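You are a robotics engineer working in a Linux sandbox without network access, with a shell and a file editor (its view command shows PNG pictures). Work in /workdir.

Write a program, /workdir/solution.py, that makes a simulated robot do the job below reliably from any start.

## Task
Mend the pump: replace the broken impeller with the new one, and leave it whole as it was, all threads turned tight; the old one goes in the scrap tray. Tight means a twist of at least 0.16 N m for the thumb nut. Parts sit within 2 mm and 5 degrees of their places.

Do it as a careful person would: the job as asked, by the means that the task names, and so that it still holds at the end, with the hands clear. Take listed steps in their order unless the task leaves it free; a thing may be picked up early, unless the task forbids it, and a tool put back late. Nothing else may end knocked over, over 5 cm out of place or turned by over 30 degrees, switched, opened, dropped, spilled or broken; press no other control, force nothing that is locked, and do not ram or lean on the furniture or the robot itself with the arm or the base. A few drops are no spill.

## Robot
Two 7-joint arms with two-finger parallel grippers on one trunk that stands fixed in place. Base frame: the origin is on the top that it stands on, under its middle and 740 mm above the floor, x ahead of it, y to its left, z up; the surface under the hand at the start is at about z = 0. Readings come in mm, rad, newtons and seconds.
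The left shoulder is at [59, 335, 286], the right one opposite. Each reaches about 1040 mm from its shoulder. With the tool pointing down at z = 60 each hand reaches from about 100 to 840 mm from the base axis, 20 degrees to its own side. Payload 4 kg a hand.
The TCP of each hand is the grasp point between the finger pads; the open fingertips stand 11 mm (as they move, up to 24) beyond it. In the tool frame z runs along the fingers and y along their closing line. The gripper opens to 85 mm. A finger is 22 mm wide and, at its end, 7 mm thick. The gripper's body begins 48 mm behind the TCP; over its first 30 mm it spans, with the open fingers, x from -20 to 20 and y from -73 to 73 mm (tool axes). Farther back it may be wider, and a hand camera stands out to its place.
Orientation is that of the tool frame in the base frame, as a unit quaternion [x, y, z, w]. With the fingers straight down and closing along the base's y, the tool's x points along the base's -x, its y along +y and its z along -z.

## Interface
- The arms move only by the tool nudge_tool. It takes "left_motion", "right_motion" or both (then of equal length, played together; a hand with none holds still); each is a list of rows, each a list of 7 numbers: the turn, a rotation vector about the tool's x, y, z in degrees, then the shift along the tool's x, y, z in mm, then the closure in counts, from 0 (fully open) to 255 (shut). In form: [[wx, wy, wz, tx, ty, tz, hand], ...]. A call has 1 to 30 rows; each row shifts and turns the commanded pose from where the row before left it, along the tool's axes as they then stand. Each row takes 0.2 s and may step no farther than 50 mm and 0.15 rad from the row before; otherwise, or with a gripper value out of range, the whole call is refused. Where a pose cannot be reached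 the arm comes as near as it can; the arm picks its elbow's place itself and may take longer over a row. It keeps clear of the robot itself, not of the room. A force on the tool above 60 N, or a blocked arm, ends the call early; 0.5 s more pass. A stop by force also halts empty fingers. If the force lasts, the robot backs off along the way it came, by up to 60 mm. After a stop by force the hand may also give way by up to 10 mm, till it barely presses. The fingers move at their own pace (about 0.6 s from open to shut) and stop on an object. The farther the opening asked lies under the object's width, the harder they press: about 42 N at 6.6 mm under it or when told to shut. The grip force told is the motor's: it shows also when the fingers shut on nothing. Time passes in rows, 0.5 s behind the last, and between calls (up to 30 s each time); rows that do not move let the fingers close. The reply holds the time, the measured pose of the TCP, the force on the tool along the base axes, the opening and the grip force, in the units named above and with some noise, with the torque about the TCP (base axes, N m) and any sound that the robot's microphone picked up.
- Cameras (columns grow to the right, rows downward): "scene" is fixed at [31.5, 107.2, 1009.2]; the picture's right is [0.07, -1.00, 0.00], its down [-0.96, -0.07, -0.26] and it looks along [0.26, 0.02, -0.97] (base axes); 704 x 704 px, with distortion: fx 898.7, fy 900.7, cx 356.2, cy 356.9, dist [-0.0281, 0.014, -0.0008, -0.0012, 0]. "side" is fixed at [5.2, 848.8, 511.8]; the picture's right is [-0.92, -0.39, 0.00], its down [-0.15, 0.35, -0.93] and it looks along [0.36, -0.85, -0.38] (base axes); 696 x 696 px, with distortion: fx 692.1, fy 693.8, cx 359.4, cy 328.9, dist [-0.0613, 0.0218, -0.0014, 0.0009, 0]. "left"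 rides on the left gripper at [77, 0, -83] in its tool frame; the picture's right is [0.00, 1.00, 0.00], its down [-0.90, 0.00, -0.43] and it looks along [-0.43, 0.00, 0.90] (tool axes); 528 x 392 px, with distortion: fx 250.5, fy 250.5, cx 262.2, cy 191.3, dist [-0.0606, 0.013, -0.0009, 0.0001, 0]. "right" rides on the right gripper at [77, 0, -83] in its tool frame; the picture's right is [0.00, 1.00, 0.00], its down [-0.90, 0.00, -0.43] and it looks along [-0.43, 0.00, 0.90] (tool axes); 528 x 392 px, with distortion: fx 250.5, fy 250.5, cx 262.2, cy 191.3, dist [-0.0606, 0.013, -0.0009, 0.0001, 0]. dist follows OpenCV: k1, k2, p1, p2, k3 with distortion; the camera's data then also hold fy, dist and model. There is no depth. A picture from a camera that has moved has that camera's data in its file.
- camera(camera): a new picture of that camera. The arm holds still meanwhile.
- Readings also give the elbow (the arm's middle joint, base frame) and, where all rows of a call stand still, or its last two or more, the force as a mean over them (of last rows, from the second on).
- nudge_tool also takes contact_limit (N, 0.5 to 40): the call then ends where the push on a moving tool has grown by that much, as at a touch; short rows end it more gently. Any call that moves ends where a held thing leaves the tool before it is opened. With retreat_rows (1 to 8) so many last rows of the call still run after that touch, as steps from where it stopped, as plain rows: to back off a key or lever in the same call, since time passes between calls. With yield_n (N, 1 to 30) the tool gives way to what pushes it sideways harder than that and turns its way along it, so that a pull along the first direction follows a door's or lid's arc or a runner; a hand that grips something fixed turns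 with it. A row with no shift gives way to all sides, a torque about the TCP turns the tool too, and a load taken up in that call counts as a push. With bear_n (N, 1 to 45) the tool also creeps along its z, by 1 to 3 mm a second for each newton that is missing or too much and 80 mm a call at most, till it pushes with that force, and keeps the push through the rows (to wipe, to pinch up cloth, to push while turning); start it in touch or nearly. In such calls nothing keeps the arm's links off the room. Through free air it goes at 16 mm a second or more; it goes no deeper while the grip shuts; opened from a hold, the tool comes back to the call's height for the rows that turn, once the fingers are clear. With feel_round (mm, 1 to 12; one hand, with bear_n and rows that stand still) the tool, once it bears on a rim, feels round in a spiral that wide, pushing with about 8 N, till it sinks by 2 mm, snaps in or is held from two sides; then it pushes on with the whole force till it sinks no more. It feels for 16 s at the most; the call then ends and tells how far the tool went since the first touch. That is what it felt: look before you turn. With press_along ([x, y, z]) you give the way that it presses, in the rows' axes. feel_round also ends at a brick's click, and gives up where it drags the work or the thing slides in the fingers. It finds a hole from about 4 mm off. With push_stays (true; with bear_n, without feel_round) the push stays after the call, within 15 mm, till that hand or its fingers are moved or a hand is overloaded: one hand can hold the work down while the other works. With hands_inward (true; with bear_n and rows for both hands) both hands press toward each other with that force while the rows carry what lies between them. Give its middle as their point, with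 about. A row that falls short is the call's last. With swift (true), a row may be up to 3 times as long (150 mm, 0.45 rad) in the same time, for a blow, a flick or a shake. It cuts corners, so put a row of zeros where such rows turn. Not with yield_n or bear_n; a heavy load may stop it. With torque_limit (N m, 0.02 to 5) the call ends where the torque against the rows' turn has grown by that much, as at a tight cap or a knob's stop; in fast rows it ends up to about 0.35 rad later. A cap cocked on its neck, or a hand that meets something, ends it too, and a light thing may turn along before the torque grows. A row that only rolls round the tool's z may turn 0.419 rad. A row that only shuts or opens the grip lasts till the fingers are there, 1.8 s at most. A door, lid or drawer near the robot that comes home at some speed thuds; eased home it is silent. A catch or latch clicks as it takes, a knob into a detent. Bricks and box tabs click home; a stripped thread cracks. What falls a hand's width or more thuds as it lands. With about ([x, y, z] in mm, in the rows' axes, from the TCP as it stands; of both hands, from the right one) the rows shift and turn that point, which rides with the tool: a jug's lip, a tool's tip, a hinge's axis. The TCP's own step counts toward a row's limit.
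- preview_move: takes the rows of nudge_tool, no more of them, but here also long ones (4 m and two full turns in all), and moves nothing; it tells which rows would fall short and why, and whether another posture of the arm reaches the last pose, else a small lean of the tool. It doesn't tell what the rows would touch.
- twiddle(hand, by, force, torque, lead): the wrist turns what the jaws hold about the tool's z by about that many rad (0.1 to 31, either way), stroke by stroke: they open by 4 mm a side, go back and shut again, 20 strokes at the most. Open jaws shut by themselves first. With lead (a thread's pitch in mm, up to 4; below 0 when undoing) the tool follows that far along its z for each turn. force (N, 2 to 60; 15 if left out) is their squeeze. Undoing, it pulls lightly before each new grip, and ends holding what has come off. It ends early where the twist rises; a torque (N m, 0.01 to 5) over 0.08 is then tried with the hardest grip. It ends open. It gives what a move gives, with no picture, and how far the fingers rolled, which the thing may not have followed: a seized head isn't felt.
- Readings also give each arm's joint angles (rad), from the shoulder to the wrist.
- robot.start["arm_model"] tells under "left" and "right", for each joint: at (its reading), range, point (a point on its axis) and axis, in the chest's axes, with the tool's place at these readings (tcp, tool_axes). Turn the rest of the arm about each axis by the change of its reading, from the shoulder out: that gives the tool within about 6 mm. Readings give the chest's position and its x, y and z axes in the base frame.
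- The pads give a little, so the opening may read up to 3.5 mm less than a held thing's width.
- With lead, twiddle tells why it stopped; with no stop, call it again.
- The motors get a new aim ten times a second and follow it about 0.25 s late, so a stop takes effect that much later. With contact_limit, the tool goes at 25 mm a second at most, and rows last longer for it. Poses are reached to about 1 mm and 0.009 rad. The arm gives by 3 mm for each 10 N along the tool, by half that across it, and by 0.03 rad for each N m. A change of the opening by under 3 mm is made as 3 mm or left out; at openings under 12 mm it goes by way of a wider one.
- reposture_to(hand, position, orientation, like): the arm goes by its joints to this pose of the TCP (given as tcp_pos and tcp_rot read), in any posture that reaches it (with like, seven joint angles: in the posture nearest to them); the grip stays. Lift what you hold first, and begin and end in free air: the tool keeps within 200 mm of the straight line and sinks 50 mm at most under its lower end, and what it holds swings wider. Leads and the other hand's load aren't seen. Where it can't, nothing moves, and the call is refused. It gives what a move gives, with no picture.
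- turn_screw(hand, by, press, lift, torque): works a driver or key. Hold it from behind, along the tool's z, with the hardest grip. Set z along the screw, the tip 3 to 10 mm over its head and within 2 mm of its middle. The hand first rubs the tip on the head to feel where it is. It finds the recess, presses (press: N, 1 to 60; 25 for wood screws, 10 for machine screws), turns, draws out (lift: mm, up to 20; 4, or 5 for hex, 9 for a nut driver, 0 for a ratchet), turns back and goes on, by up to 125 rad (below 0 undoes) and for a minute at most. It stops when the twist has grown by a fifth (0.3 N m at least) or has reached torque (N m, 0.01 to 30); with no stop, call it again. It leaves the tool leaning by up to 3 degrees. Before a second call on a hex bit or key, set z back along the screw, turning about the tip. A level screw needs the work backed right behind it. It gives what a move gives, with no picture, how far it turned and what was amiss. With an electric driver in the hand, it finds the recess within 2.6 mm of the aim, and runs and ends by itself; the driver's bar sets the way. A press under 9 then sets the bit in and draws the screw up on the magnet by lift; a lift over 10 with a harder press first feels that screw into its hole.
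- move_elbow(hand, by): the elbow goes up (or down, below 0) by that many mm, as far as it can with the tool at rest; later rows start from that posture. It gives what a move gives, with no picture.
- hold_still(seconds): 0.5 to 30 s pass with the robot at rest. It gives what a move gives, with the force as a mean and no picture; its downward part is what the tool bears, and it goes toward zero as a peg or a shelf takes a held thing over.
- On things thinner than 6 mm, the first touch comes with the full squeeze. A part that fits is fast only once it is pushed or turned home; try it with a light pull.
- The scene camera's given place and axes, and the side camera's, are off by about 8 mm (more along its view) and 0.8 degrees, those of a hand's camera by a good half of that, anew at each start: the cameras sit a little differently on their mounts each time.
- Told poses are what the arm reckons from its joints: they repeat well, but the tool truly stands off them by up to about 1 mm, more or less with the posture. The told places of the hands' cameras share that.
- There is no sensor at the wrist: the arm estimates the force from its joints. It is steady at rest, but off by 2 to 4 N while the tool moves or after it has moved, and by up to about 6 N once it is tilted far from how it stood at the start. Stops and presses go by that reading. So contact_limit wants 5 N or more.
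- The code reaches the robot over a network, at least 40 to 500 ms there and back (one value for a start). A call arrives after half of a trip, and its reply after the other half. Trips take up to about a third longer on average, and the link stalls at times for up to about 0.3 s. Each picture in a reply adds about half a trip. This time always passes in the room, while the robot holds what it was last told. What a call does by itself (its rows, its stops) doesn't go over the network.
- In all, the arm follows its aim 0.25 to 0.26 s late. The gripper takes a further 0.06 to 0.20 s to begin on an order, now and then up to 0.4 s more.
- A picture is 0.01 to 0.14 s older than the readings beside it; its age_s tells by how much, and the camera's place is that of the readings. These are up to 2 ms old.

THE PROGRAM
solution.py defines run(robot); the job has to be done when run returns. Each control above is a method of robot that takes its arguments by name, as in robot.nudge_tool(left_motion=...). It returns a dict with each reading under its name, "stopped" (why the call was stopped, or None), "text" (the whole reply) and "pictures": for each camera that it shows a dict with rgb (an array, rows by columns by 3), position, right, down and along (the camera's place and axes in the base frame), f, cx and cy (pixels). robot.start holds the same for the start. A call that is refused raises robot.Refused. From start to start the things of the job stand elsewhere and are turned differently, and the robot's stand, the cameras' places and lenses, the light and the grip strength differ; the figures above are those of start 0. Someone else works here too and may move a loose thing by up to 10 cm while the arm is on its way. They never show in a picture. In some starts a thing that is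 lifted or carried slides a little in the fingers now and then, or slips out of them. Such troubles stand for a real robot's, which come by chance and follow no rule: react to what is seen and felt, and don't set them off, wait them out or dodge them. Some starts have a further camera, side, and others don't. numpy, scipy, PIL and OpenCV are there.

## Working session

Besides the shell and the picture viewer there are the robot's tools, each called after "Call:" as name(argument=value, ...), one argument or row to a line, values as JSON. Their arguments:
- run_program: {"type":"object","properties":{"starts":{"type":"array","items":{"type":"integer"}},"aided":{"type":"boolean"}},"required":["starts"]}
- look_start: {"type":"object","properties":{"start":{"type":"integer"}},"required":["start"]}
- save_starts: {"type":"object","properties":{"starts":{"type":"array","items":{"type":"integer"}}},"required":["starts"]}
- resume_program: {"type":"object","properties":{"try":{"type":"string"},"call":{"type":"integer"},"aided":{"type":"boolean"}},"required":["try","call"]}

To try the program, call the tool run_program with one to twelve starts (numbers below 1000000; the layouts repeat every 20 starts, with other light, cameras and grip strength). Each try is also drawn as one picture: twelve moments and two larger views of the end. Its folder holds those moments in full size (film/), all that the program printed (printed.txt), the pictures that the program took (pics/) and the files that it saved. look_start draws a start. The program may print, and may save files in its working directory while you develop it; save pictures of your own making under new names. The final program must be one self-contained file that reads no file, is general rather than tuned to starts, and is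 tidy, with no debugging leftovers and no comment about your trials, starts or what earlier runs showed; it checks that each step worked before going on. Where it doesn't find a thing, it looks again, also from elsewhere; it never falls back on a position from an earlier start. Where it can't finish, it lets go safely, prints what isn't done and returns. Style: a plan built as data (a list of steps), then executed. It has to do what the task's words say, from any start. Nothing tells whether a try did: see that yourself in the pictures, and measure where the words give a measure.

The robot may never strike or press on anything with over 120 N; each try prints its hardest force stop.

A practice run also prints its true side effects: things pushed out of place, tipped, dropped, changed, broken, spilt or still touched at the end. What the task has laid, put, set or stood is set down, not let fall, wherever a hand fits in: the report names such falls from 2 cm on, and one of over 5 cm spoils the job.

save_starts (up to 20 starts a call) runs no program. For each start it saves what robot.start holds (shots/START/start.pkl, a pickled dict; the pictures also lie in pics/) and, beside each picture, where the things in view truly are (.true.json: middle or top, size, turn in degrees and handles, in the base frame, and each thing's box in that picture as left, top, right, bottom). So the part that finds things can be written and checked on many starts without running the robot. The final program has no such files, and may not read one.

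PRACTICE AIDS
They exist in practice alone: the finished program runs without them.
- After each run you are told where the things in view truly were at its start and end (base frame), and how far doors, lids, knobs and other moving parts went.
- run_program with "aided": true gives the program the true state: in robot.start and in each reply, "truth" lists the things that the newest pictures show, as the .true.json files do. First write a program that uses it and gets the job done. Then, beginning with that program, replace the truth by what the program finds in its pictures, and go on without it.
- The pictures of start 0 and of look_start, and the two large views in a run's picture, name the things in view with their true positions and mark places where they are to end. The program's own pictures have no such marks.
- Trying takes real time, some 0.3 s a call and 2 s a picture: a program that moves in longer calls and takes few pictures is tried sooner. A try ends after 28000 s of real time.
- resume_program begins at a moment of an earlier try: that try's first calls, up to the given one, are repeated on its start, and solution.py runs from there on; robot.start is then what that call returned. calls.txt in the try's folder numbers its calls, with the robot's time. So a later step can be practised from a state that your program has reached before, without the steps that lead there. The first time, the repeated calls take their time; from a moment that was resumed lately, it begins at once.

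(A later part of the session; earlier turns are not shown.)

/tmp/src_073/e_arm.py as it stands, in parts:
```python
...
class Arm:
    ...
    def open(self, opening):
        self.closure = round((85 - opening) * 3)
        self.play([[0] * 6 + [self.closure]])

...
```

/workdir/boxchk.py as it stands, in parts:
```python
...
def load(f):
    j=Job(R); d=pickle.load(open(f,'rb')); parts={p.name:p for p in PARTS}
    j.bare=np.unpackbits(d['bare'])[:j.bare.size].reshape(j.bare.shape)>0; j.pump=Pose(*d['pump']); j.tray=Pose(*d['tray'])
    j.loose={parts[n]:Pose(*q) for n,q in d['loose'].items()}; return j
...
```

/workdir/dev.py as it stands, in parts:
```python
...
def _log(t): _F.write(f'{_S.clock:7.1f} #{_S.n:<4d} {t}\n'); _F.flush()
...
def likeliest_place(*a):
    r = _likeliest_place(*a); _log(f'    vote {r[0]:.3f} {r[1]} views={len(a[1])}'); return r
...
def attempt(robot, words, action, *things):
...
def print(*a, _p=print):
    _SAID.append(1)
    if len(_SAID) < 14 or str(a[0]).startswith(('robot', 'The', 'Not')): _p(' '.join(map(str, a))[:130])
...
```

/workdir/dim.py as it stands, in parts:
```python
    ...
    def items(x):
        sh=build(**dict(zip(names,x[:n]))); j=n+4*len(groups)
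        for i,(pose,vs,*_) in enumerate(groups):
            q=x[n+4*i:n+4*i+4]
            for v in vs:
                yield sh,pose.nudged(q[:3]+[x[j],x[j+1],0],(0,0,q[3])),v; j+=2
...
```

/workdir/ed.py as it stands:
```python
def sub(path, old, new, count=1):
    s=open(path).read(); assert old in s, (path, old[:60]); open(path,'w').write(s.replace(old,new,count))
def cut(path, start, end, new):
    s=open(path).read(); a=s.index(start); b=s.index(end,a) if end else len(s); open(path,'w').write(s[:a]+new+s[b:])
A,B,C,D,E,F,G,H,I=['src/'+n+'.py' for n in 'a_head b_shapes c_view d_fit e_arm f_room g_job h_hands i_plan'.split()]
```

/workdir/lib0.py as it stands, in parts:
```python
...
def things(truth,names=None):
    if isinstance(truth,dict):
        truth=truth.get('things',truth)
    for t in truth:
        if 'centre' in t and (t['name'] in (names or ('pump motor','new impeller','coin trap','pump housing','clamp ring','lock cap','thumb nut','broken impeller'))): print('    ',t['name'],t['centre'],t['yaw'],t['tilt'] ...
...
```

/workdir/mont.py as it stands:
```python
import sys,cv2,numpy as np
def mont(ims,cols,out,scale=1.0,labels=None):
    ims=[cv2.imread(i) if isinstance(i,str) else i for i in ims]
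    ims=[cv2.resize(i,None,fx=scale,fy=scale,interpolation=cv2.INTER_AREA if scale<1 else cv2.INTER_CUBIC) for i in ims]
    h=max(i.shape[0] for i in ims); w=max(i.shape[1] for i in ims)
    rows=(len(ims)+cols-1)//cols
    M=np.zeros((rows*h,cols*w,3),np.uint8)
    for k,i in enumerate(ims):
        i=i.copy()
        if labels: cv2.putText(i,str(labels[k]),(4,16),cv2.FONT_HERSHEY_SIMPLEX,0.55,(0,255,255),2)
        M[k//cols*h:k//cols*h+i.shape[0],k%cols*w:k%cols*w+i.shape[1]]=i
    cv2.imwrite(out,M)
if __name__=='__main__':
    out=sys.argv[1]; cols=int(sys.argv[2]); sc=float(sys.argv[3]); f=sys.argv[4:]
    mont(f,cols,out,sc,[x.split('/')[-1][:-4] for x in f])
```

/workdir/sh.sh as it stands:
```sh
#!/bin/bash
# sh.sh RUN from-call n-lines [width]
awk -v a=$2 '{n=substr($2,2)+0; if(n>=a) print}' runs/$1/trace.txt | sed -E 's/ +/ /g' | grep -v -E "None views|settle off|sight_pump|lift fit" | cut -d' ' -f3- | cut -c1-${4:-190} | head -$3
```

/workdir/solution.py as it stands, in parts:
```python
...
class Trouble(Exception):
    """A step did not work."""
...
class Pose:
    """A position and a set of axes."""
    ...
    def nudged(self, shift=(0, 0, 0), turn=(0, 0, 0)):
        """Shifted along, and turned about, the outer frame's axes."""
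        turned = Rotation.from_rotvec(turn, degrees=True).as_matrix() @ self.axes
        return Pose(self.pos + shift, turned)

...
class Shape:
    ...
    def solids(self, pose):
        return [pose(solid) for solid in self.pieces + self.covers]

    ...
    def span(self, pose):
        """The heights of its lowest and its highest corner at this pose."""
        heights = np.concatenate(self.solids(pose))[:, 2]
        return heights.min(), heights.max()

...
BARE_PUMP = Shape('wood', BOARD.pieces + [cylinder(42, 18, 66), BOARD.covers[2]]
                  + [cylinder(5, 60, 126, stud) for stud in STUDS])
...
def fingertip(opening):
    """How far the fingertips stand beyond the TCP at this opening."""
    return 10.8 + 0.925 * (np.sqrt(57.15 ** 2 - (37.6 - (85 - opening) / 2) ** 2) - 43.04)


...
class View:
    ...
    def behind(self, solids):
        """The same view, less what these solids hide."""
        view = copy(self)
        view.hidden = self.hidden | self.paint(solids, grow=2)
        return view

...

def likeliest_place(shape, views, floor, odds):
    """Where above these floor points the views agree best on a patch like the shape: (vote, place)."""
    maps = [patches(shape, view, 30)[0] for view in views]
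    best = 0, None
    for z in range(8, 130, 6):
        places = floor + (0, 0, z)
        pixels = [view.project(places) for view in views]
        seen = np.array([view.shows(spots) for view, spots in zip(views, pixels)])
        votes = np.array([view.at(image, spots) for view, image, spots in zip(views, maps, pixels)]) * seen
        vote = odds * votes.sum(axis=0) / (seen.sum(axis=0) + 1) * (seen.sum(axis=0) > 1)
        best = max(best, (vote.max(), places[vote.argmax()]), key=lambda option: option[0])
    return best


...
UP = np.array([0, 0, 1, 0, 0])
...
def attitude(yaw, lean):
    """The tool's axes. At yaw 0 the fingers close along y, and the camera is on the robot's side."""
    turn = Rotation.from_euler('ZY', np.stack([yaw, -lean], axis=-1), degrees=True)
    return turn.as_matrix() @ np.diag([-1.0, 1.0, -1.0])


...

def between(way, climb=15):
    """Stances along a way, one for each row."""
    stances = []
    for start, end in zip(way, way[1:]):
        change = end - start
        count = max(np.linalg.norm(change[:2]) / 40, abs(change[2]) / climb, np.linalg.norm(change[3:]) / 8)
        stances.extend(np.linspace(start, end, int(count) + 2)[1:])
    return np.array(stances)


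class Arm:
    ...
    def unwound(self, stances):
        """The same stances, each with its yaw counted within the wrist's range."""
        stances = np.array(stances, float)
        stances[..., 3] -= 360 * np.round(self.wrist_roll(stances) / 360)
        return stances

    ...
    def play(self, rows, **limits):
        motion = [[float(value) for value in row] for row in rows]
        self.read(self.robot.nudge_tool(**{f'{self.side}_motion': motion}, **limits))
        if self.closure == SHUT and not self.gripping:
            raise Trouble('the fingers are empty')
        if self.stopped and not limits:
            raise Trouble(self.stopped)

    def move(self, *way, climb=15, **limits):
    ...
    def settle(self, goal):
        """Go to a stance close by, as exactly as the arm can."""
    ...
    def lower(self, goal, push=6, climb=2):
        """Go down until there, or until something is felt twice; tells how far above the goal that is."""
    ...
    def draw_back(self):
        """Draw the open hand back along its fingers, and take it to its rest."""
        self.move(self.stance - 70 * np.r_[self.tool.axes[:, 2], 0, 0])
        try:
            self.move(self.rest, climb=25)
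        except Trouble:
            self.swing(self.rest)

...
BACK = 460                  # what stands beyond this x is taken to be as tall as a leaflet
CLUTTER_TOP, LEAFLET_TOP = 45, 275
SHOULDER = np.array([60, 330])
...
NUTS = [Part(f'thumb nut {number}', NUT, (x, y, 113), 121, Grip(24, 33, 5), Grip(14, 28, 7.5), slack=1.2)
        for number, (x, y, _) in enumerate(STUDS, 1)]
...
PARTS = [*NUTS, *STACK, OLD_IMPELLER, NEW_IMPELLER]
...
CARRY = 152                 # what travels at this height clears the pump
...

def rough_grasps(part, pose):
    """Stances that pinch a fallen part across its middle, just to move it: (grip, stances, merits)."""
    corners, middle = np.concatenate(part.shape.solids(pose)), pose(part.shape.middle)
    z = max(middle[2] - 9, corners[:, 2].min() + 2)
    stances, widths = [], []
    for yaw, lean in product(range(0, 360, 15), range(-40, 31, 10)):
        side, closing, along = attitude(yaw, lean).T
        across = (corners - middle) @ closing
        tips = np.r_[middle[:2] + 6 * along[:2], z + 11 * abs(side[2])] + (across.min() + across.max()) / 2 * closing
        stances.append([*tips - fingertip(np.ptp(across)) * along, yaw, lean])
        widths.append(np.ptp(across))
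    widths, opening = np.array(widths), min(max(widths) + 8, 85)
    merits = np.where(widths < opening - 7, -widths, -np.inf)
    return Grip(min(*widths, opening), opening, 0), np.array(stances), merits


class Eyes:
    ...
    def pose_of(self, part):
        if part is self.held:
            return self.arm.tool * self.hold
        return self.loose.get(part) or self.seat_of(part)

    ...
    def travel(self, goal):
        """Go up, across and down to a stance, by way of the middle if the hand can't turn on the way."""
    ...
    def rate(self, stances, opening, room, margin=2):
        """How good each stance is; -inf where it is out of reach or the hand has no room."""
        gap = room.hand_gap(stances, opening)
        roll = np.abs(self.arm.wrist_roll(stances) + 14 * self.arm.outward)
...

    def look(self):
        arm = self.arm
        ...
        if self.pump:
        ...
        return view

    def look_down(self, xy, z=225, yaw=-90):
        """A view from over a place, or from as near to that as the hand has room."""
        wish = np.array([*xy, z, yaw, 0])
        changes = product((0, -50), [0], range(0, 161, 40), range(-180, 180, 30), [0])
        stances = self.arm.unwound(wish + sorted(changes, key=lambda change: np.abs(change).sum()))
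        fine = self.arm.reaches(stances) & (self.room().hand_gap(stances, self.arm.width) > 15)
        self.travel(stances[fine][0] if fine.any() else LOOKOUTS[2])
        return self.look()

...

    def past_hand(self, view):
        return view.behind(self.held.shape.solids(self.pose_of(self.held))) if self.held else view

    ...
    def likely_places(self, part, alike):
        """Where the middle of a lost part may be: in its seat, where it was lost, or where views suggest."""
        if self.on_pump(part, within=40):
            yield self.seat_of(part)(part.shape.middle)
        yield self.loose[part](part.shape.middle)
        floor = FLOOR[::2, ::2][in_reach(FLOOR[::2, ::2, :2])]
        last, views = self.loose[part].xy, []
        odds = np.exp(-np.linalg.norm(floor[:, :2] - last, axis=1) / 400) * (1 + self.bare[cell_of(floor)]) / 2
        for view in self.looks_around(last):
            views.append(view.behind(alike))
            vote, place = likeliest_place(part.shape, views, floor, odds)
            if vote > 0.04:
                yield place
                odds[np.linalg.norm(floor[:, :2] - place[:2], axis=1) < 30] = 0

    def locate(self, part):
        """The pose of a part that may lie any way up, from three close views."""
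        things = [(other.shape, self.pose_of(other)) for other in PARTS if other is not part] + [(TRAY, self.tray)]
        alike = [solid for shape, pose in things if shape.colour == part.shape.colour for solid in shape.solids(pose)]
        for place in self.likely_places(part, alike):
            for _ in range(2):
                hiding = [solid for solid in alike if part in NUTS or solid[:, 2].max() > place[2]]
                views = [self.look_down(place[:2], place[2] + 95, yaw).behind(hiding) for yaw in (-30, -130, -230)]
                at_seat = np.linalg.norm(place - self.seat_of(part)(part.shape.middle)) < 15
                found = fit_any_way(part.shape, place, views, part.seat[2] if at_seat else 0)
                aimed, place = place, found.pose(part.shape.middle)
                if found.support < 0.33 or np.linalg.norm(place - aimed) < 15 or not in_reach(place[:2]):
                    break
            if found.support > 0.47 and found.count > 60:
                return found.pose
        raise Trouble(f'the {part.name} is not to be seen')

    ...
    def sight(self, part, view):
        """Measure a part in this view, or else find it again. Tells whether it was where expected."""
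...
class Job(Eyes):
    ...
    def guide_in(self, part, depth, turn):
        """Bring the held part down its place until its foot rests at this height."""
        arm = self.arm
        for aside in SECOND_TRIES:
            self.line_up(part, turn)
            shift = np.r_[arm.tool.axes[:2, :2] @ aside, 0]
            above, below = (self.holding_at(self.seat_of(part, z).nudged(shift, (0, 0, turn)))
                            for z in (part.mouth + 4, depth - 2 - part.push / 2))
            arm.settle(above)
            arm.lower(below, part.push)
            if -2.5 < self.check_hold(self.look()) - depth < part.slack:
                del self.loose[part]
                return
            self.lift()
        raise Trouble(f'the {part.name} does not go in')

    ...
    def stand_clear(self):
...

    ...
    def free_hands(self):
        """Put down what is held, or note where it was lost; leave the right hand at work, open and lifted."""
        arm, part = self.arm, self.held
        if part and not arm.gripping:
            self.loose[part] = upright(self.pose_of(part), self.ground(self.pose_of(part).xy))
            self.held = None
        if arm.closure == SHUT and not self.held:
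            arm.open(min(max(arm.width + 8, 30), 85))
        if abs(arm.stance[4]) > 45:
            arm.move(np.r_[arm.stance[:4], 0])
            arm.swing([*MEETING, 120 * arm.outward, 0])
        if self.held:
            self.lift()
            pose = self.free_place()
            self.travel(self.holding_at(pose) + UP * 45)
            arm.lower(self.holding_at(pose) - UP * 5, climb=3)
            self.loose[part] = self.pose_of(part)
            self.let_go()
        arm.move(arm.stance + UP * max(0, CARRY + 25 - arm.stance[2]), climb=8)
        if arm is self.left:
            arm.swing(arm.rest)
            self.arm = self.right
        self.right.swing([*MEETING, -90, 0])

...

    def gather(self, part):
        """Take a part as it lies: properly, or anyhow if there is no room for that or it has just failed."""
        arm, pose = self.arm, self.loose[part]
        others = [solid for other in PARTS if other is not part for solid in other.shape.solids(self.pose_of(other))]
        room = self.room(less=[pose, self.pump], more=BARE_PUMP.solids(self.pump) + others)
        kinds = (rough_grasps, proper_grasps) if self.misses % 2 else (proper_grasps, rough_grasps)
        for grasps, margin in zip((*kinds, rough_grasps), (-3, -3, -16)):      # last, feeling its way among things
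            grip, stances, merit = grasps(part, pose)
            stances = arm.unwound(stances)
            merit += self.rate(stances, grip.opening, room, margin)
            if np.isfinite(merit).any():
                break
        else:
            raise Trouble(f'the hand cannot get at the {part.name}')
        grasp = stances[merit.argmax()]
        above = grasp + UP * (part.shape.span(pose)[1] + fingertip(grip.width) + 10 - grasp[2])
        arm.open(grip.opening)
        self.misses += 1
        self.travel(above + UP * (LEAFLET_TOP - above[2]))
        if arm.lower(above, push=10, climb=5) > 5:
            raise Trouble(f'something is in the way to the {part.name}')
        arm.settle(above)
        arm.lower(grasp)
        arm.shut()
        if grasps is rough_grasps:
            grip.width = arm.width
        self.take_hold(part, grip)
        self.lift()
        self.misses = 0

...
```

View /workdir/v/a.png

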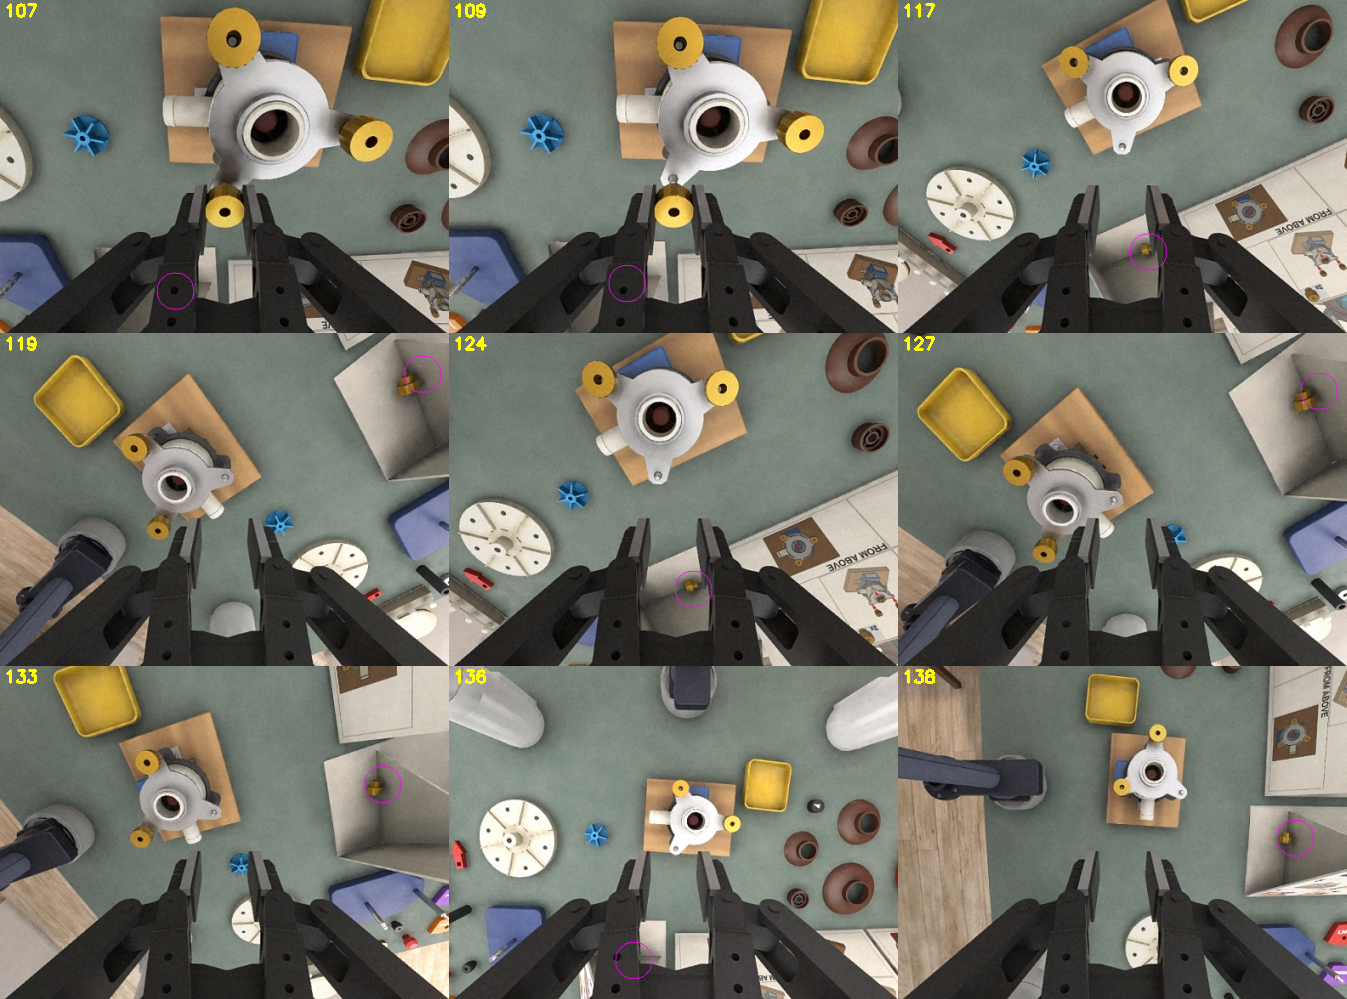

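```bash
cd /workdir && cat mk.sh rs.sh; cat stage.py | head -70; sed -n 1,60p dev.py; grep -n "^def patches" -A10 src/d_fit.py
```

```text
#!/bin/bash
# mk.sh [dev] [extra line]
cd /workdir; cat src/[a-i]_*.py > solution.py
if [ "$1" = dev ]; then cat dev.py >> solution.py; [ -n "$2" ] && echo "$2" >> solution.py; fi
python -c "import ast;ast.parse(open('/workdir/solution.py').read())" && wc -l solution.py
#!/bin/bash
# rs.sh RUN N PART "THEN steps"
./mk.sh dev "RESUME='/workdir/runs/$1/state_$(printf %04d $2).pkl'; RESUME_PART='$3'; THEN=[$4]"
echo call $(( $2 + $(awk -v a=$2 '/DROP/{n=substr($2,2)+0; if(n<a) c++} END{print c+0}' runs/$1/trace.txt) ))

# ---- staging of extreme layouts (dev only)
_CASES = {(364, -69): ('tray', (175, -185)), (355, 46): ('tray', (135, -200)), (324, -104): ('tray', (155, -165)),
          (227, -105, -99): ('pump', (195, -160)), (227, -100, -63): ('pump', (200, -165)), (202, -82): ('pump', (180, -150)),
          (367, -189): ('pump', (382, -189)), (274, -107): (None, None),
          (238, -91): ('nut', (476, -76)), (187, -25): ('nut', (474, -45)), (171, -6): ('nut', (455, -190)), (309, -58): ('nut', (478, 10))}
def _carry(j, a, b, opening):
    arm = j.arm; arm.open(opening); j.travel(a + UP * 60); arm.settle(a + UP * 25); arm.lower(a); arm.closure = 254; arm.play([[0] * 6 + [254]])
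    arm.move(a + UP * 10, climb=3); hi = 215
    arm.move(np.r_[a[:2], hi, a[3:]], np.r_[b[:2], hi, b[3:]], b + UP * 25, climb=8); arm.lower(b - UP * 1); arm.open(opening); arm.move(np.r_[b[:2], hi, b[3:]], climb=6)
def _stage_tray(j, xy):
    best = None; room = j.room(less=[j.tray])
    for side, flip, lean, turn in product((0, 180), (0, 180), (25, -25, 30, -30), range(0, 360, 10)):
        off = rot('z', j.tray.yaw + side) @ [0, 45.5, 11]; yaw = j.tray.yaw + flip
        a = np.r_[np.r_[j.tray.xy, 0] + off - fingertip(4) * attitude(yaw, lean)[:, 2], yaw, lean]
        b = np.r_[np.r_[xy, 0] + rot('z', turn) @ off - fingertip(4) * attitude(yaw + turn, lean)[:, 2], yaw + turn, lean]
        s = j.arm.unwound([a, b]); m = j.rate(s, 22, room, 6).sum()
        if best is None or m > best[0]: best = m, s
    _log(f'STAGE tray {best}'); assert np.isfinite(best[0]); _carry(j, *best[1], 22)
def _stage_nut(j, xy):
    nut = NUTS[0]; pose = j.loose[nut]; j.sight(nut, j.look()); pose = j.loose[nut]
    s = j.grasps(nut, pose, np.arange(0, 360, 15), 30); a = s[j.rate(s, 33, j.room(less=[pose])).argmax()]
    b = j.grasps(nut, Pose([*xy, 0]), [-8], 30)[0]
    _carry(j, a, b, 33); j.loose[nut] = Pose([xy[0] - 50, xy[1], 0]); _log('STAGED nut')
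_Job2 = Job
def Job(robot):
    global PLAN, _J
    j = _Job2(robot); p = [t for t in robot.start['truth'] if 'motor' in t['name']][0]
    kind, xy = min(_CASES.items(), key=lambda c: np.abs(np.subtract(c[0], [*p['centre'][:2], p['yaw']][:len(c[0])])).sum())[1]
    print('case', kind, xy)
    if kind == 'nut':
        PLAN = PLAN[:4] + [('stage', _stage_nut, xy), ('recover', _Job.recover, NUTS[0])] + [s for s in PLAN if s[0] == 'screw on thumb nut 1']
    elif kind:
        j.get_ready(); j.survey(); _log('STAGE')
        if kind == 'tray':
            _stage_tray(j, np.array(xy)); PLAN = [s for s in PLAN if not s[0].startswith(('screw on', 'see that thumb', 'put on the h', 'put on the c'))]
        else: j.slide_pump(np.array(xy) - j.pump.xy)
        j.arm.swing([*MEETING, -90, 0]); k = _Job(robot); k.left, k.right, k.arm = j.left, j.right, j.right; _J = j = k; PLAN = PLAN[1:]
    return j
_after(_Job, 'slide_pump', lambda j, r, xy: f'  SLID to {xy} pump={j.pump.pos} yaw={j.pump.yaw:.1f} {_true(BOARD, j.pump)} {_nuts()}')


# ======================= development tracing =======================
import pickle, sys, time, traceback, os
np.set_printoptions(precision=1, suppress=True, linewidth=200)
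class _Spy:
    def __init__(s, robot): s.r = robot; s.start = robot.start; s.Refused = robot.Refused; s.last = robot.start; s.truth = robot.start.get('truth') or []; s.n = 0; s.pics = 0; s.clock = robot.start['clock']
    def __getattr__(s, name):
        def call(**k):
            o = _inject(s, name, k) or getattr(s.r, name)(**k); s.n += 1; s.clock = o.get('clock', s.clock)
            if name == 'camera': s.truth = o.get('truth') or []; s.pics += 1
            else:
                s.last = o
                heard = [l for l in o['text'].split('\n') if l.startswith('heard')]
                heard += [l[:170] for l in o['text'].split('\n') if 'out of reach' in l or 'short by' in l]
                if name == 'twiddle' or heard or (o['stopped'] and 'changed by as much' not in o['stopped']):
                    _log(f"  !{name} {heard or ''} {o['stopped']} rolled={o.get('fingers rolled')} p={np.array(o[_J.arm.side + '_tcp_pos'])} w={o[_J.arm.side + '_grip_width']} q={np.array(o[_J.arm.side + '_joint angles'])}")
            return o
        return call
INJECT = 0; _CARRIES = [0]; _NATURAL = (142, 145, 152)
def _inject(s, name, k):
    j = _J
    if not (INJECT and name == 'nudge_tool' and j.held and 'right_motion' in k and len(k) == 1 and sys._getframe(4).f_code.co_name == 'travel' and len(k['right_motion']) > 8): return
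    _CARRIES[0] += 1
    if _CARRIES[0] not in INJECT: return
    rows = k['right_motion']; n = np.random.randint(0, len(rows) - 4); wide = round((85 - min(j.arm.width + 14, 85)) * 3)
    s.r.nudge_tool(right_motion=rows[:n] + [r[:6] + [wide] for r in rows[n:n + 2]] + [[0] * 6 + [wide]] * 2)
    o = s.r.nudge_tool(right_motion=[[0, 0, 0, 0, 0, 0, SHUT]]); _log(f'DROP {j.held.name} at {np.array(o["right_tcp_pos"])}'); print('DROP', j.held.name)
    return o
_F = None; _S = None; _J = None; _META = []
def _log(t): _F.write(f'{_S.clock:7.1f} #{_S.n:<4d} {t}\n'); _F.flush()
_NAMES = {id(BOARD): 'pump motor', id(NUT): 'thumb nut', id(CAP): 'lock cap', id(TRAP): 'coin trap', id(HOUSING): 'pump housing', id(RING): 'clamp ring', id(IMPELLER): 'new impeller', id(BROKEN_IMPELLER): 'broken impeller', id(TRAY): 'scrap tray'}
def _true(shape, pose):
    c = []
    for t in _S.truth:
        if t['name'] == _NAMES.get(id(shape)) and 'centre' in t:
            off = {id(HOUSING): 16.2, id(RING): 0}.get(id(shape), 0)
            p = np.array(t['centre'][:2], float) - rot('z', t['yaw'])[:2, 0] * off
            if shape is RING: p = p + rot('z', t['yaw'])[:2, 0] * 11.6
            c.append((np.linalg.norm(p - pose.xy), f"err={pose.xy - p} dyaw={wrap(pose.yaw - t['yaw'], shape.period or 360):.0f} z={t['foot_top_z'][0]:.0f} tilt={t['tilt']:.0f}"))
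    return min(c)[1] if c else ''
_fit = fit
def fit(shapes, pose, views, *a, **k):
    f = _fit(shapes, pose, views, *a, **k); who = sys._getframe(1).f_code.co_name
    if who in ('sight_pump', 'take_hold', 'roll_back'):
        _log(f"    {who} {_NAMES[id(shapes[0])]} s={f.support:.2f} n={f.count} at={f.pose.pos} yaw={f.pose.yaw:.1f} d={f.pose.pos - pose.pos} {_true(shapes[0], f.pose)}")
    if who == 'housing_lifted': _log(f'    housing_lifted s={f.support:.2f} n={f.count}')
    if who == '<genexpr>': _LAST.append(f)
    if who in ('<listcomp>', 'pump_lifted') and shapes[0] is BOARD and len(a) > 1 and a[1] == (8, 4, 2): _log(f'      lift fit s={f.support:.2f} n={f.count} z={f.pose.pos[2]:.1f} up={f.pose.axes[:2, 2] * 57}')
    return f
_LAST = []
_settle_on = settle_on
def settle_on(shape, pose, view, window):
    f = _settle_on(shape, pose, view, window); who = sys._getframe(1).f_code.co_name
    if who.startswith(('sight', 'check_spout')):
        _log(f"    {who} {_NAMES[id(shape)]} " + (f"s={f.support:.2f} n={f.count} at={f.pose.pos} d={f.pose.pos - pose.pos} {_true(shape, f.pose)}" if f else f'NONE {_true(shape, pose)}'))
    return f
def _after(cls, name, say):
    old = getattr(cls, name)
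    def new(self, *a, **k):
178:def patches(shape, view, z):
179-    """How much each pixel is the middle of a patch of the shape's colour and size; and that size."""
180-    radius = np.linalg.norm(shape.pieces[0][:, :2], axis=1).max()
181-    scale = radius * view.focal[0] / (view.camera.pos[2] - z)
182-    share = np.where(view.hidden, 0, view.share(shape.colour)).astype(np.float32)
183-    return cv2.GaussianBlur(share, (0, 0), 0.6 * scale) - cv2.GaussianBlur(share, (0, 0), 1.2 * scale), scale
184-
185-
186-def search(shape, view, z, allowed):
187-    """All places in a view where the shape seems to stand at height z, best first."""
188-    middle = shape.middle[2] + z
```

```bash
cd /workdir && grep -l "prize wheel leaflet" shots/9/pics/*.true.json | head -1 | xargs -I{} python -c "
import json
d=json.load(open('{}')); d=d if isinstance(d,list) else d.get('things',d)
for t in d:
    if 'leaflet' in t['name']: print(t)
"; python - <<'E'
import cv2
p='runs/073_start309/pics/'
from mont import mont
ims=[cv2.imread(p+f'{n}_right.png') for n in (133,138,150,153)]
ims=[cv2.resize(i,None,fx=1.3,fy=1.3,interpolation=cv2.INTER_CUBIC) for i in ims]
mont(ims,2,'v/a.png',1.0,[133,138,150,153])
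E
```

```text
{'name': 'pump leaflet', 'centre': [589.0, 190.0, 133.0], 'size': [420.0, 193.0, 265.0], 'yaw': -90.0, 'tilt': 0, 'foot_top_z': [0.0, 265.0], 'box': [3, 125, 467, 368]}
{'name': 'prize wheel leaflet', 'centre': [675.0, -136.0, 133.0], 'size': [420.0, 193.0, 265.0], 'yaw': 0.0, 'tilt': 0, 'foot_top_z': [0.0, 265.0], 'box': [-12, 104, 105, 396]}
{'name': 'feeder leaflet', 'centre': [791.0, 370.0, 133.0], 'size': [420.0, 193.0, 265.0], 'yaw': 90.0, 'tilt': 0, 'foot_top_z': [0.0, 265.0], 'box': [215, 236, 521, 399]}
```

View /workdir/v/a.png

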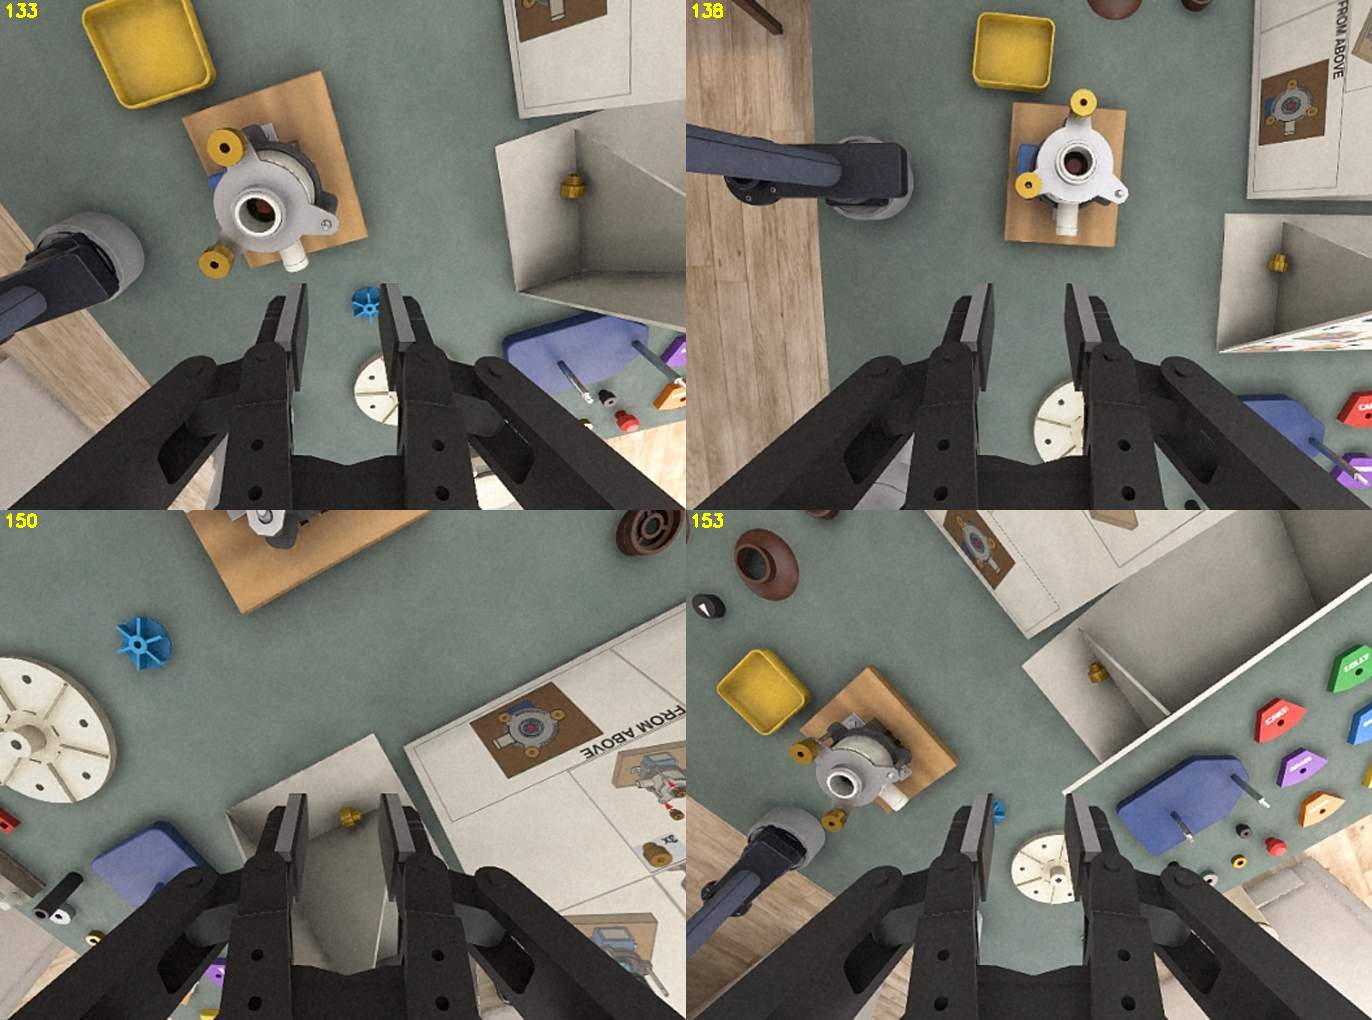

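```bash
cd /workdir && python - <<'E'
from ed import *
sub(F, "CLUTTER_TOP, LEAFLET_TOP", "NOOK = BACK + 30            # what has rolled beyond this x can only be got at from the front\nCLUTTER_TOP, LEAFLET_TOP")
sub(E, '''def between(way''', '''def backward(stance):
    """The change of a stance that draws the hand back along its fingers by 1 mm."""
    return np.r_[-attitude(*stance[3:])[:, 2], 0, 0]


def between(way''')
sub(E, "self.move(self.stance - 70 * np.r_[self.tool.axes[:, 2], 0, 0])", "self.move(self.stance + 70 * backward(self.stance))")
sub(D, "def likeliest_place(shape, views, floor, odds):", "def likeliest_place(shape, views, floor, odds, top=130):")
sub(D, "for z in range(8, 130, 6):", "for z in range(8, top, 6):")
sub(G, "def rough_grasps(part, pose):", "def rough_grasps(part, pose, yaws=range(0, 360, 15), leans=range(-40, 31, 10)):")
sub(G, "in product(range(0, 360, 15), range(-40, 31, 10)):", "in product(yaws, leans):")
sub(G, '''    def look_down(self, xy, z=225, yaw=-90):
''', '''    def look_down(self, xy, z=225, yaw=-90, lean=0):
''')
sub(G, "wish = np.array([*xy, z, yaw, 0])", "wish = np.array([*xy, z, yaw, lean])")
sub(G, '''    def past_hand(self, view):''', '''    def close_views(self, place):
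        """Three views of a place: from all round, or slantwise from the front if it is in a nook."""
        if place[0] > NOOK:
            return [self.look_down((BACK - 40, place[1] + aside), 190, -aside / 2, 30) for aside in (70, 20, -30)]
        return [self.look_down(place[:2], place[2] + 95, yaw) for yaw in (-30, -130, -230)]

    def past_hand(self, view):''')
sub(G, "views = [self.look_down(place[:2], place[2] + 95, yaw).behind(hiding) for yaw in (-30, -130, -230)]",
       "views = [view.behind(hiding) for view in self.close_views(place)]")
sub(G, '''                odds[np.linalg.norm(floor[:, :2] - place[:2], axis=1) < 30] = 0
''', '''                odds[np.linalg.norm(floor[:, :2] - place[:2], axis=1) < 30] = 0
        vote, place = likeliest_place(part.shape, views, floor[floor[:, 0] > NOOK - 80] + (80, 0, 0), 1, top=22)
        if vote > 0.04:
            yield place
''')
cut(H, "    def gather(self, part):", "        arm.settle(above)\n        arm.lower(grasp)", '''    def grasp_as_it_lies(self, part):
        """A grip and a stance: proper ones, or rough ones if there is no room for those or they have just failed."""
        pose = self.loose[part]
        others = [solid for other in PARTS if other is not part for solid in other.shape.solids(self.pose_of(other))]
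        room = self.room(less=[pose, self.pump], more=BARE_PUMP.solids(self.pump) + others)
        kinds = (rough_grasps, proper_grasps) if self.misses % 2 else (proper_grasps, rough_grasps)
        for grasps, margin in zip((*kinds, rough_grasps), (-3, -3, -16)):      # last, feeling its way among things
            grip, stances, merit = grasps(part, pose)
            stances = self.arm.unwound(stances)
            merit += self.rate(stances, grip.opening, room, margin)
            if np.isfinite(merit).any():
                return grip, stances[merit.argmax()]
        if pose.pos[0] < BACK:
            raise Trouble(f'the hand cannot get at the {part.name}')
        grip, (stance,), _ = rough_grasps(part, pose.nudged((-6, 0, 0)), [(-15, -30, 0)[self.misses % 3]], [35])
        return grip, stance

    def gather(self, part):
        """Take a fallen part, coming in by touch: from above, or along the fingers among the tall things."""
        arm = self.arm
        grip, grasp = self.grasp_as_it_lies(part)
        above = grasp + UP * (part.shape.span(self.loose[part])[1] + fingertip(grip.width) + 10 - grasp[2])
        arm.open(grip.opening)
        self.misses += 1
        self.travel(above + (backward(grasp) if grasp[0] > BACK else UP) * (LEAFLET_TOP - above[2]))
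        if arm.lower(above, push=10, climb=5) > 5:
            raise Trouble(f'something is in the way to the {part.name}')
''')
sub(H, "        if grasps is rough_grasps:\n", "        if grip not in (part.grip, part.foot_grip):\n")
sub(H, '''        if abs(arm.stance[4]) > 45:
''', '''        if arm.stance[0] > BACK and arm.stance[2] < CARRY:
            arm.move(arm.stance + 150 * backward(arm.stance), climb=8)
        if abs(arm.stance[4]) > 45:
''')
E
cat > nook.py <<'E'

# ---- resume from the lost nut (dev only)
def _lose(j):
    j.loose[NUTS[0]] = Pose([300, -40, 0]); j.turns[NUTS[0]] = 0
def _rec(j):
    for _ in range(4):
        if attempt(j.robot, 'put things right', j.recover, NUTS[0]): return
PLAN = PLAN[1:2] + [('lose', _lose), ('recover', _rec)] + [s for s in PLAN if s[0] == 'screw on thumb nut 1']
E
./mk.sh dev && cat nook.py >> solution.py && python -m py_compile solution.py && sed -n 60,125p dev.py | cut -c1-220 | grep -n -E "^def |^_after|^run|^_Job|gather|RESUME" | head -30; awk 'length>120' src/*.py
```

```text
1882 solution.py
6:def _look(j, v):
9:_after(Eyes, 'look', _look)
10:_after(Eyes, 'seek', lambda j, r, name, shape, *a, **k: f'  SEEK {name} -> {r.pos} {_true(shape, r)}')
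11:_after(Eyes, 'calibrate', lambda j, r, *a: f'  lens {j.lens.errors.round(2).tolist()} {_true(BOARD, j.pump)}')
12:_after(Job, 'check_hold', lambda j, r, v: f"    check_hold z={r:.1f} hold={j.hold.pos} s={max(_LAST, key=lambda f: f.count).support:.2f} {_true(j.held.shape, j.pose_of(j.held))}")
13:_after(Job, 'take_hold', lambda j, r, p, g: f"  HOLD {p.name} hold={j.hold.pos} w={j.arm.width} ff={_S.last['right_finger_force']} stance={j.arm.stance} q={np.array(_S.last['right_joint angles'])}")
14:_after(Eyes, 'pump_lifted', lambda j, r, p, v: f"    lifted={r}")
15:_after(Eyes, 'above_seat', lambda j, r, p, v, heights=0: f"    above_seat {p.name} {r and round(r, 1)} s={max(_LAST, key=lambda f: f.count).support if _LAST else 0:.2f} {_true(p.shape, j.seat_of(p))}")
16:_after(Arm, 'roll', lambda a, r, ang, *x, **k: f"      roll {ang:.0f} {a.stance} F={np.array(_S.last['right_contact_force'])} T={_S.last['right_torque'][2]} q={np.array(_S.last['right_joint angles'])}" if VERBOSE and k.g
17:def _nuts():
21:_after(Job, 'reach_for_nut', lambda j, r, n, end: f'  RANGE {np.round(j.stroke_range(n))} {_nuts()}')
22:_after(Job, 'check_seat', lambda j, r, n, **k: f'  SEATED {_nuts()}' if n in NUTS else None)
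23:_after(Arm, 'lower', lambda a, r, goal, *x, **k: f'    lower short={r:.1f} off={a.stance[:2] - goal[:2]} F={np.array(_S.last["right_contact_force"])}' if a.stopped else None)
24:_after(Arm, 'swing', lambda a, r, goal: f'    SWING {a.side} by {sys._getframe(2).f_code.co_name}')
25:_after(Arm, 'settle', lambda a, r, goal: f'    settle off={a.stance - goal}' if np.hypot(*(a.stance - goal)[:2]) > .35 else None)
27:def _tilt(p): return np.degrees(np.arccos(np.clip(p.axes[2, 2], -1, 1)))
28:def fit_any_way(shape, place, views, bed):
31:def likeliest_place(*a):
34:def _draw_back(a):
41:def attempt(robot, words, action, *things):
50:_Job = Job
51:RESUME = None; SHORT = False; THEN = ()
52:def Job(robot):
56:    if RESUME:
57:        d = pickle.load(open(RESUME, 'rb')); parts = {p.name: p for p in NUTS + STACK + [OLD_IMPELLER, NEW_IMPELLER]}
60:        if d['words'] == 'put things right': PLAN = [('recover', _Job.recover, parts[RESUME_PART])] + [s for s in PLAN if s[0] in THEN]
64:def print(*a, _p=print):
```

```bash
cd /workdir && sed -n 90,92p dev.py && sed -i '90s/def likeliest_place(\*a):/def likeliest_place(*a, **k):/; 91s/(\*a)/(*a, **k)/' dev.py && sed -n 90,92p dev.py && ./mk.sh dev && cat nook.py >> solution.py && python -m py_compile solution.py && echo ok
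```

```text
def likeliest_place(*a):
    r = _likeliest_place(*a); _log(f'    vote {r[0]:.3f} {r[1]} views={len(a[1])}'); return r
_db = Arm.draw_back
def likeliest_place(*a, **k):
    r = _likeliest_place(*a, **k); _log(f'    vote {r[0]:.3f} {r[1]} views={len(a[1])}'); return r
_db = Arm.draw_back
1882 solution.py
ok
```

Call:
resume_program(
  try="073_start309",
  call=88,
  aided=true,
)

```text
start 309: the program ran to its end; ended at 810 s after 225 calls; force stops 0; side effects: none; picture: runs/074_start309/film.png
truly, at the start (base frame, mm): pump motor middle [245.0, 5.0, 61.0], turned -93.0 degrees; new impeller middle [281.0, -181.0, 8.0], turned -164.0 degrees; coin trap middle [245.0, 5.0, 86.0], turned -93.0 degrees; pump housing middle [244.0, -11.0, 97.0], turned -93.0 degrees; clamp ring middle [246.0, 17.0, 116.0], turned -93.0 degrees; lock cap middle [245.0, 5.0, 94.0], turned -93.0 degrees; thumb nut middle [287.0, -23.0, 123.0], turned -93.0 degrees; thumb nut middle [248.0, 56.0, 123.0], turned -93.0 degrees; thumb nut middle [199.0, -18.0, 123.0], turned -93.0 degrees; broken impeller middle [245.0, 5.0, 79.0], turned -93.0 degrees; scrap tray top [182.0, 157.0, 4.0], turned -96.0 degrees; small tier middle [310.0, 245.0, 12.0], turned -90.0 degrees; crown middle [415.0, 240.0, 9.0], turned -90.0 degrees; switch knob middle [220.0, 265.0, 9.0], turned -20.0 degrees; pump leaflet middle [589.0, 190.0, 133.0], turned -90.0 degrees; scrap tray middle [182.0, 157.0, 11.0], turned -96.0 degrees
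truly, at the end (base frame, mm): pump motor middle [246.0, 4.0, 61.0], turned -94.0 degrees; new impeller middle [281.0, -181.0, 8.0], turned -164.0 degrees; coin trap middle [246.0, 4.0, 86.0], turned -94.0 degrees; pump housing middle [245.0, -12.0, 97.0], turned -94.0 degrees; clamp ring middle [247.0, 16.0, 117.0], turned -94.0 degrees; lock cap middle [246.0, 4.0, 94.0], turned -94.0 degrees; thumb nut middle [289.0, -24.0, 124.0], turned -149.0 degrees; thumb nut middle [250.0, 55.0, 123.0], turned -94.0 degrees; thumb nut middle [200.0, -18.0, 123.0], turned -94.0 degrees; broken impeller middle [246.0, 4.0, 79.0], turned -94.0 degrees; scrap tray top [182.0, 157.0, 4.0], turned -96.0 degrees; scrap tray middle [182.0, 157.0, 11.0], turned -96.0 degrees; small tier middle [310.0, 245.0, 12.0], turned -90.0 degrees; crown middle [415.0, 240.0, 9.0], turned -90.0 degrees; switch knob middle [220.0, 265.0, 9.0], turned -20.0 degrees; wheel disc middle [290.0, -345.0, 16.0], turned 14.0 degrees
The pump is mended.
robot 809 s, real 402 s, cpu 40, calls 225, pictures 56
```

```bash
cd /workdir && ./sh.sh 074_start309 0 400 200 | grep -E "vote|ANYWAY|TROUBLE|HOLD|lower short|HANDOVER|SWING" | sed -E 's/ q=\[.*//' | cut -c1-170 | head -40; ls runs/074_start309/pics | grep right.png | cut -c1-3 | tr '\n' ' '
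```

```text
#17 SWING right by free_hands
#23 ANYWAY thumb nut place=[287.8 -23.6 133.8] s=0.11 n=24 at=[276.5 -29.7 134.5] tilt=84 yaw=2 low=123.8 TRUE [([536.0, -105.0, 15.0], 90), ([249.0, 56.0, 123.0], 0), ([
#30 ANYWAY thumb nut place=[300. -40. 14.7] s=0.08 n=16 at=[299.7 -43.1 1.8] tilt=46 yaw=-30 low=-3.2 TRUE [([536.0, -105.0, 15.0], 90), ([249.0, 56.0, 123.0], 0), ([200.
#34 vote 0.043 [250. 0. 128.] views=2
#40 ANYWAY thumb nut place=[250. 0. 128.] s=0.26 n=55 at=[253.3 4. 133.3] tilt=148 yaw=178 low=109.6 TRUE [([536.0, -105.0, 15.0], 90), ([249.0, 56.0, 123.0], 0), ([200.0
#43 vote 0.088 [455. -60. 122.] views=3
#49 ANYWAY thumb nut place=[455. -60. 122.] s=0.17 n=31 at=[473.4 -82.7 100.3] tilt=38 yaw=90 low=96.0 TRUE [([536.0, -105.0, 15.0], 90), ([249.0, 56.0, 123.0], 0), ([200
#51 vote 0.112 [450. -90. 122.] views=4
#57 ANYWAY thumb nut place=[450. -90. 122.] s=0.20 n=35 at=[468. -87.8 105.8] tilt=14 yaw=1 low=104.1 TRUE [([536.0, -105.0, 15.0], 90), ([249.0, 56.0, 123.0], 0), ([200.
#60 vote 0.053 [485. -95. 74.] views=5
#66 ANYWAY thumb nut place=[485. -95. 74.] s=0.20 n=32 at=[511. -91.6 89.8] tilt=138 yaw=88 low=66.7 TRUE [([536.0, -105.0, 15.0], 90), ([249.0, 56.0, 123.0], 0), ([200.0
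#69 vote 0.023 [485. 65. 110.] views=6
#71 vote 0.050 [ 460. -130. 128.] views=7
#77 ANYWAY thumb nut place=[ 460. -130. 128.] s=0.17 n=30 at=[ 475.7 -140.2 139.9] tilt=137 yaw=-30 low=116.9 TRUE [([536.0, -105.0, 15.0], 90), ([249.0, 56.0, 123.0], 0)
#79 vote 0.018 [485. 65. 110.] views=8
#79 vote 0.258 [ 530. -105. 20.] views=8
#85 ANYWAY thumb nut place=[ 530. -105. 20.] s=0.79 n=109 at=[537.1 -95. 14.3] tilt=89 yaw=-43 low=2.9 TRUE [([536.0, -105.0, 15.0], 90), ([249.0, 56.0, 123.0], 0), ([200
#93 HOLD thumb nut 1 hold=[-7.2 10.3 25.4] w=21.1 ff=31.7 stance=[ 519.3 -102.2 31.2 -15. 34.8]
#99 lower short=5.1 off=[ 0.2 -0.5] F=[-0.4 -1.6 0.3]
#104 SWING right by free_hands
#110 ANYWAY thumb nut place=[110.2 68.6 11.9] s=0.85 n=152 at=[121.8 78.4 11.4] tilt=93 yaw=36 low=-1.3 TRUE [([114.0, 71.0, 12.0], 90), ([249.0, 56.0, 123.0], 0), ([200.
#118 HOLD thumb nut 1 hold=[-5.4 -0.1 17.6] w=14.1 ff=32.3 stance=[ 127.2 84.1 27.8 -133.6 10.4]
#121 SWING right by hand_over
#131 HANDOVER right back: L [ 406.9 -109.3 395. 260.1 90. ] w=23.1
#136 SWING left by free_hands
#140 lower short=5.4 off=[-0.4 -0.5] F=[-2.5 -0.1 -1.1]
#145 SWING left by free_hands
#147 SWING right by free_hands
#153 ANYWAY thumb nut place=[369.6 49.6 15.1] s=0.89 n=179 at=[369.8 49.3 0. ] tilt=1 yaw=-27 low=-0.1 TRUE [([370.0, 50.0, 11.0], 0), ([249.0, 56.0, 123.0], 0), ([200.0,
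#166 HOLD thumb nut 1 hold=[-1. -0.1 28.6] w=23.1 ff=31.5 stance=[369.4 49.8 28.6 -62.1 -0.2]
#175 lower short=4.9 off=[0.3 0.3] F=[-0.5 -0.2 0.3]
118 120 122 125 127 129 131 137 140 142 146 148 150 152 155 157 159 161 165 167 169 171 174 176 178 180 184 186 188 190 194 196 198 200 202 205 207 209 211 220 234 237 239 248 252 281 283 286 290 293 299 302 304 310 341 362 
```

```bash
cd /workdir && cat > stage2.py <<'E'

# ---- staging of lost nuts and dropped rings (dev only)
_CASES = {(202, -82): (531, -130, -10, 0), (171, -6): (510, -190, -30, 1), (187, -25): (474, -45, -8, 0), (238, -91): (476, -76, -8, 1),
          (309, -58): (478, 10, -8, 0), (241, 4): (505, -50, -15, 1), (205, -52): (528, -75, -20, 0), (187, -55): (497, -222, -45, 0),
          (227, -100): None, (275, 33): None, (321, -49): None, (274, -107): None}
def _stage_nut(j, case):
    x, y, yaw, topple = case; arm = j.arm
    nut = NUTS[0]; j.sight(nut, j.look()); pose = j.loose[nut]
    s = j.grasps(nut, pose, np.arange(0, 360, 15), -15 if topple else 30); a = s[j.rate(s, 33, j.room(less=[pose])).argmax()]
    b = j.grasps(nut, Pose([x, y, 3 + 8 * topple]), [yaw], 35 if topple else 30)[0]
    arm.open(33); j.travel(a + UP * 60); arm.settle(a + UP * 25); arm.lower(a); arm.closure = 254; arm.play([[0] * 6 + [254]])
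    out = b + UP * 22 + 200 * backward(b)
    arm.move(a + UP * 10, climb=3); arm.move(np.r_[a[:2], 230, a[3:]], np.r_[out[:2], 230, out[3:]], out, climb=8)
    arm.lower(b + UP * 22, push=10, climb=5); arm.lower(np.r_[arm.stance[:2], b[2:]] - UP * 3 * (1 - topple)); arm.open(33)
    arm.move(arm.stance + UP * 22, out, climb=6)
    j.loose[nut] = Pose([380, y + 40, 0]); _log('STAGED nut')
def _rec(j):
    for _ in range(5):
        if attempt(j.robot, 'put things right', j.recover, NUTS[0]): print('RECOVERED'); return
    print('NOT RECOVERED'); j.free_hands(); j.stand_clear(); j.look_down((420, -150), 320, -180)
_Job2 = Job
def Job(robot):
    global PLAN, INJECT
    j = _Job2(robot); p = [t for t in robot.start['truth'] if 'motor' in t['name']][0]
    case = min(_CASES.items(), key=lambda c: np.abs(np.subtract(c[0], p['centre'][:2])).sum())[1]
    print('case', case)
    if case: PLAN = PLAN[:4] + [('stage', _stage_nut, case), ('recover', _rec), ('look', lambda j: j.look_down((400, -100), 330, -20))]
    else:
        def _arm(j):
            global INJECT
            INJECT = (1, 4)
        PLAN = PLAN[:6] + [('arm', _arm)] + [s for s in PLAN if s[0].endswith('clamp ring')]
    return j
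E
./mk.sh dev && cat stage2.py >> solution.py && python -m py_compile solution.py && echo ok
```

```text
1882 solution.py
ok
```

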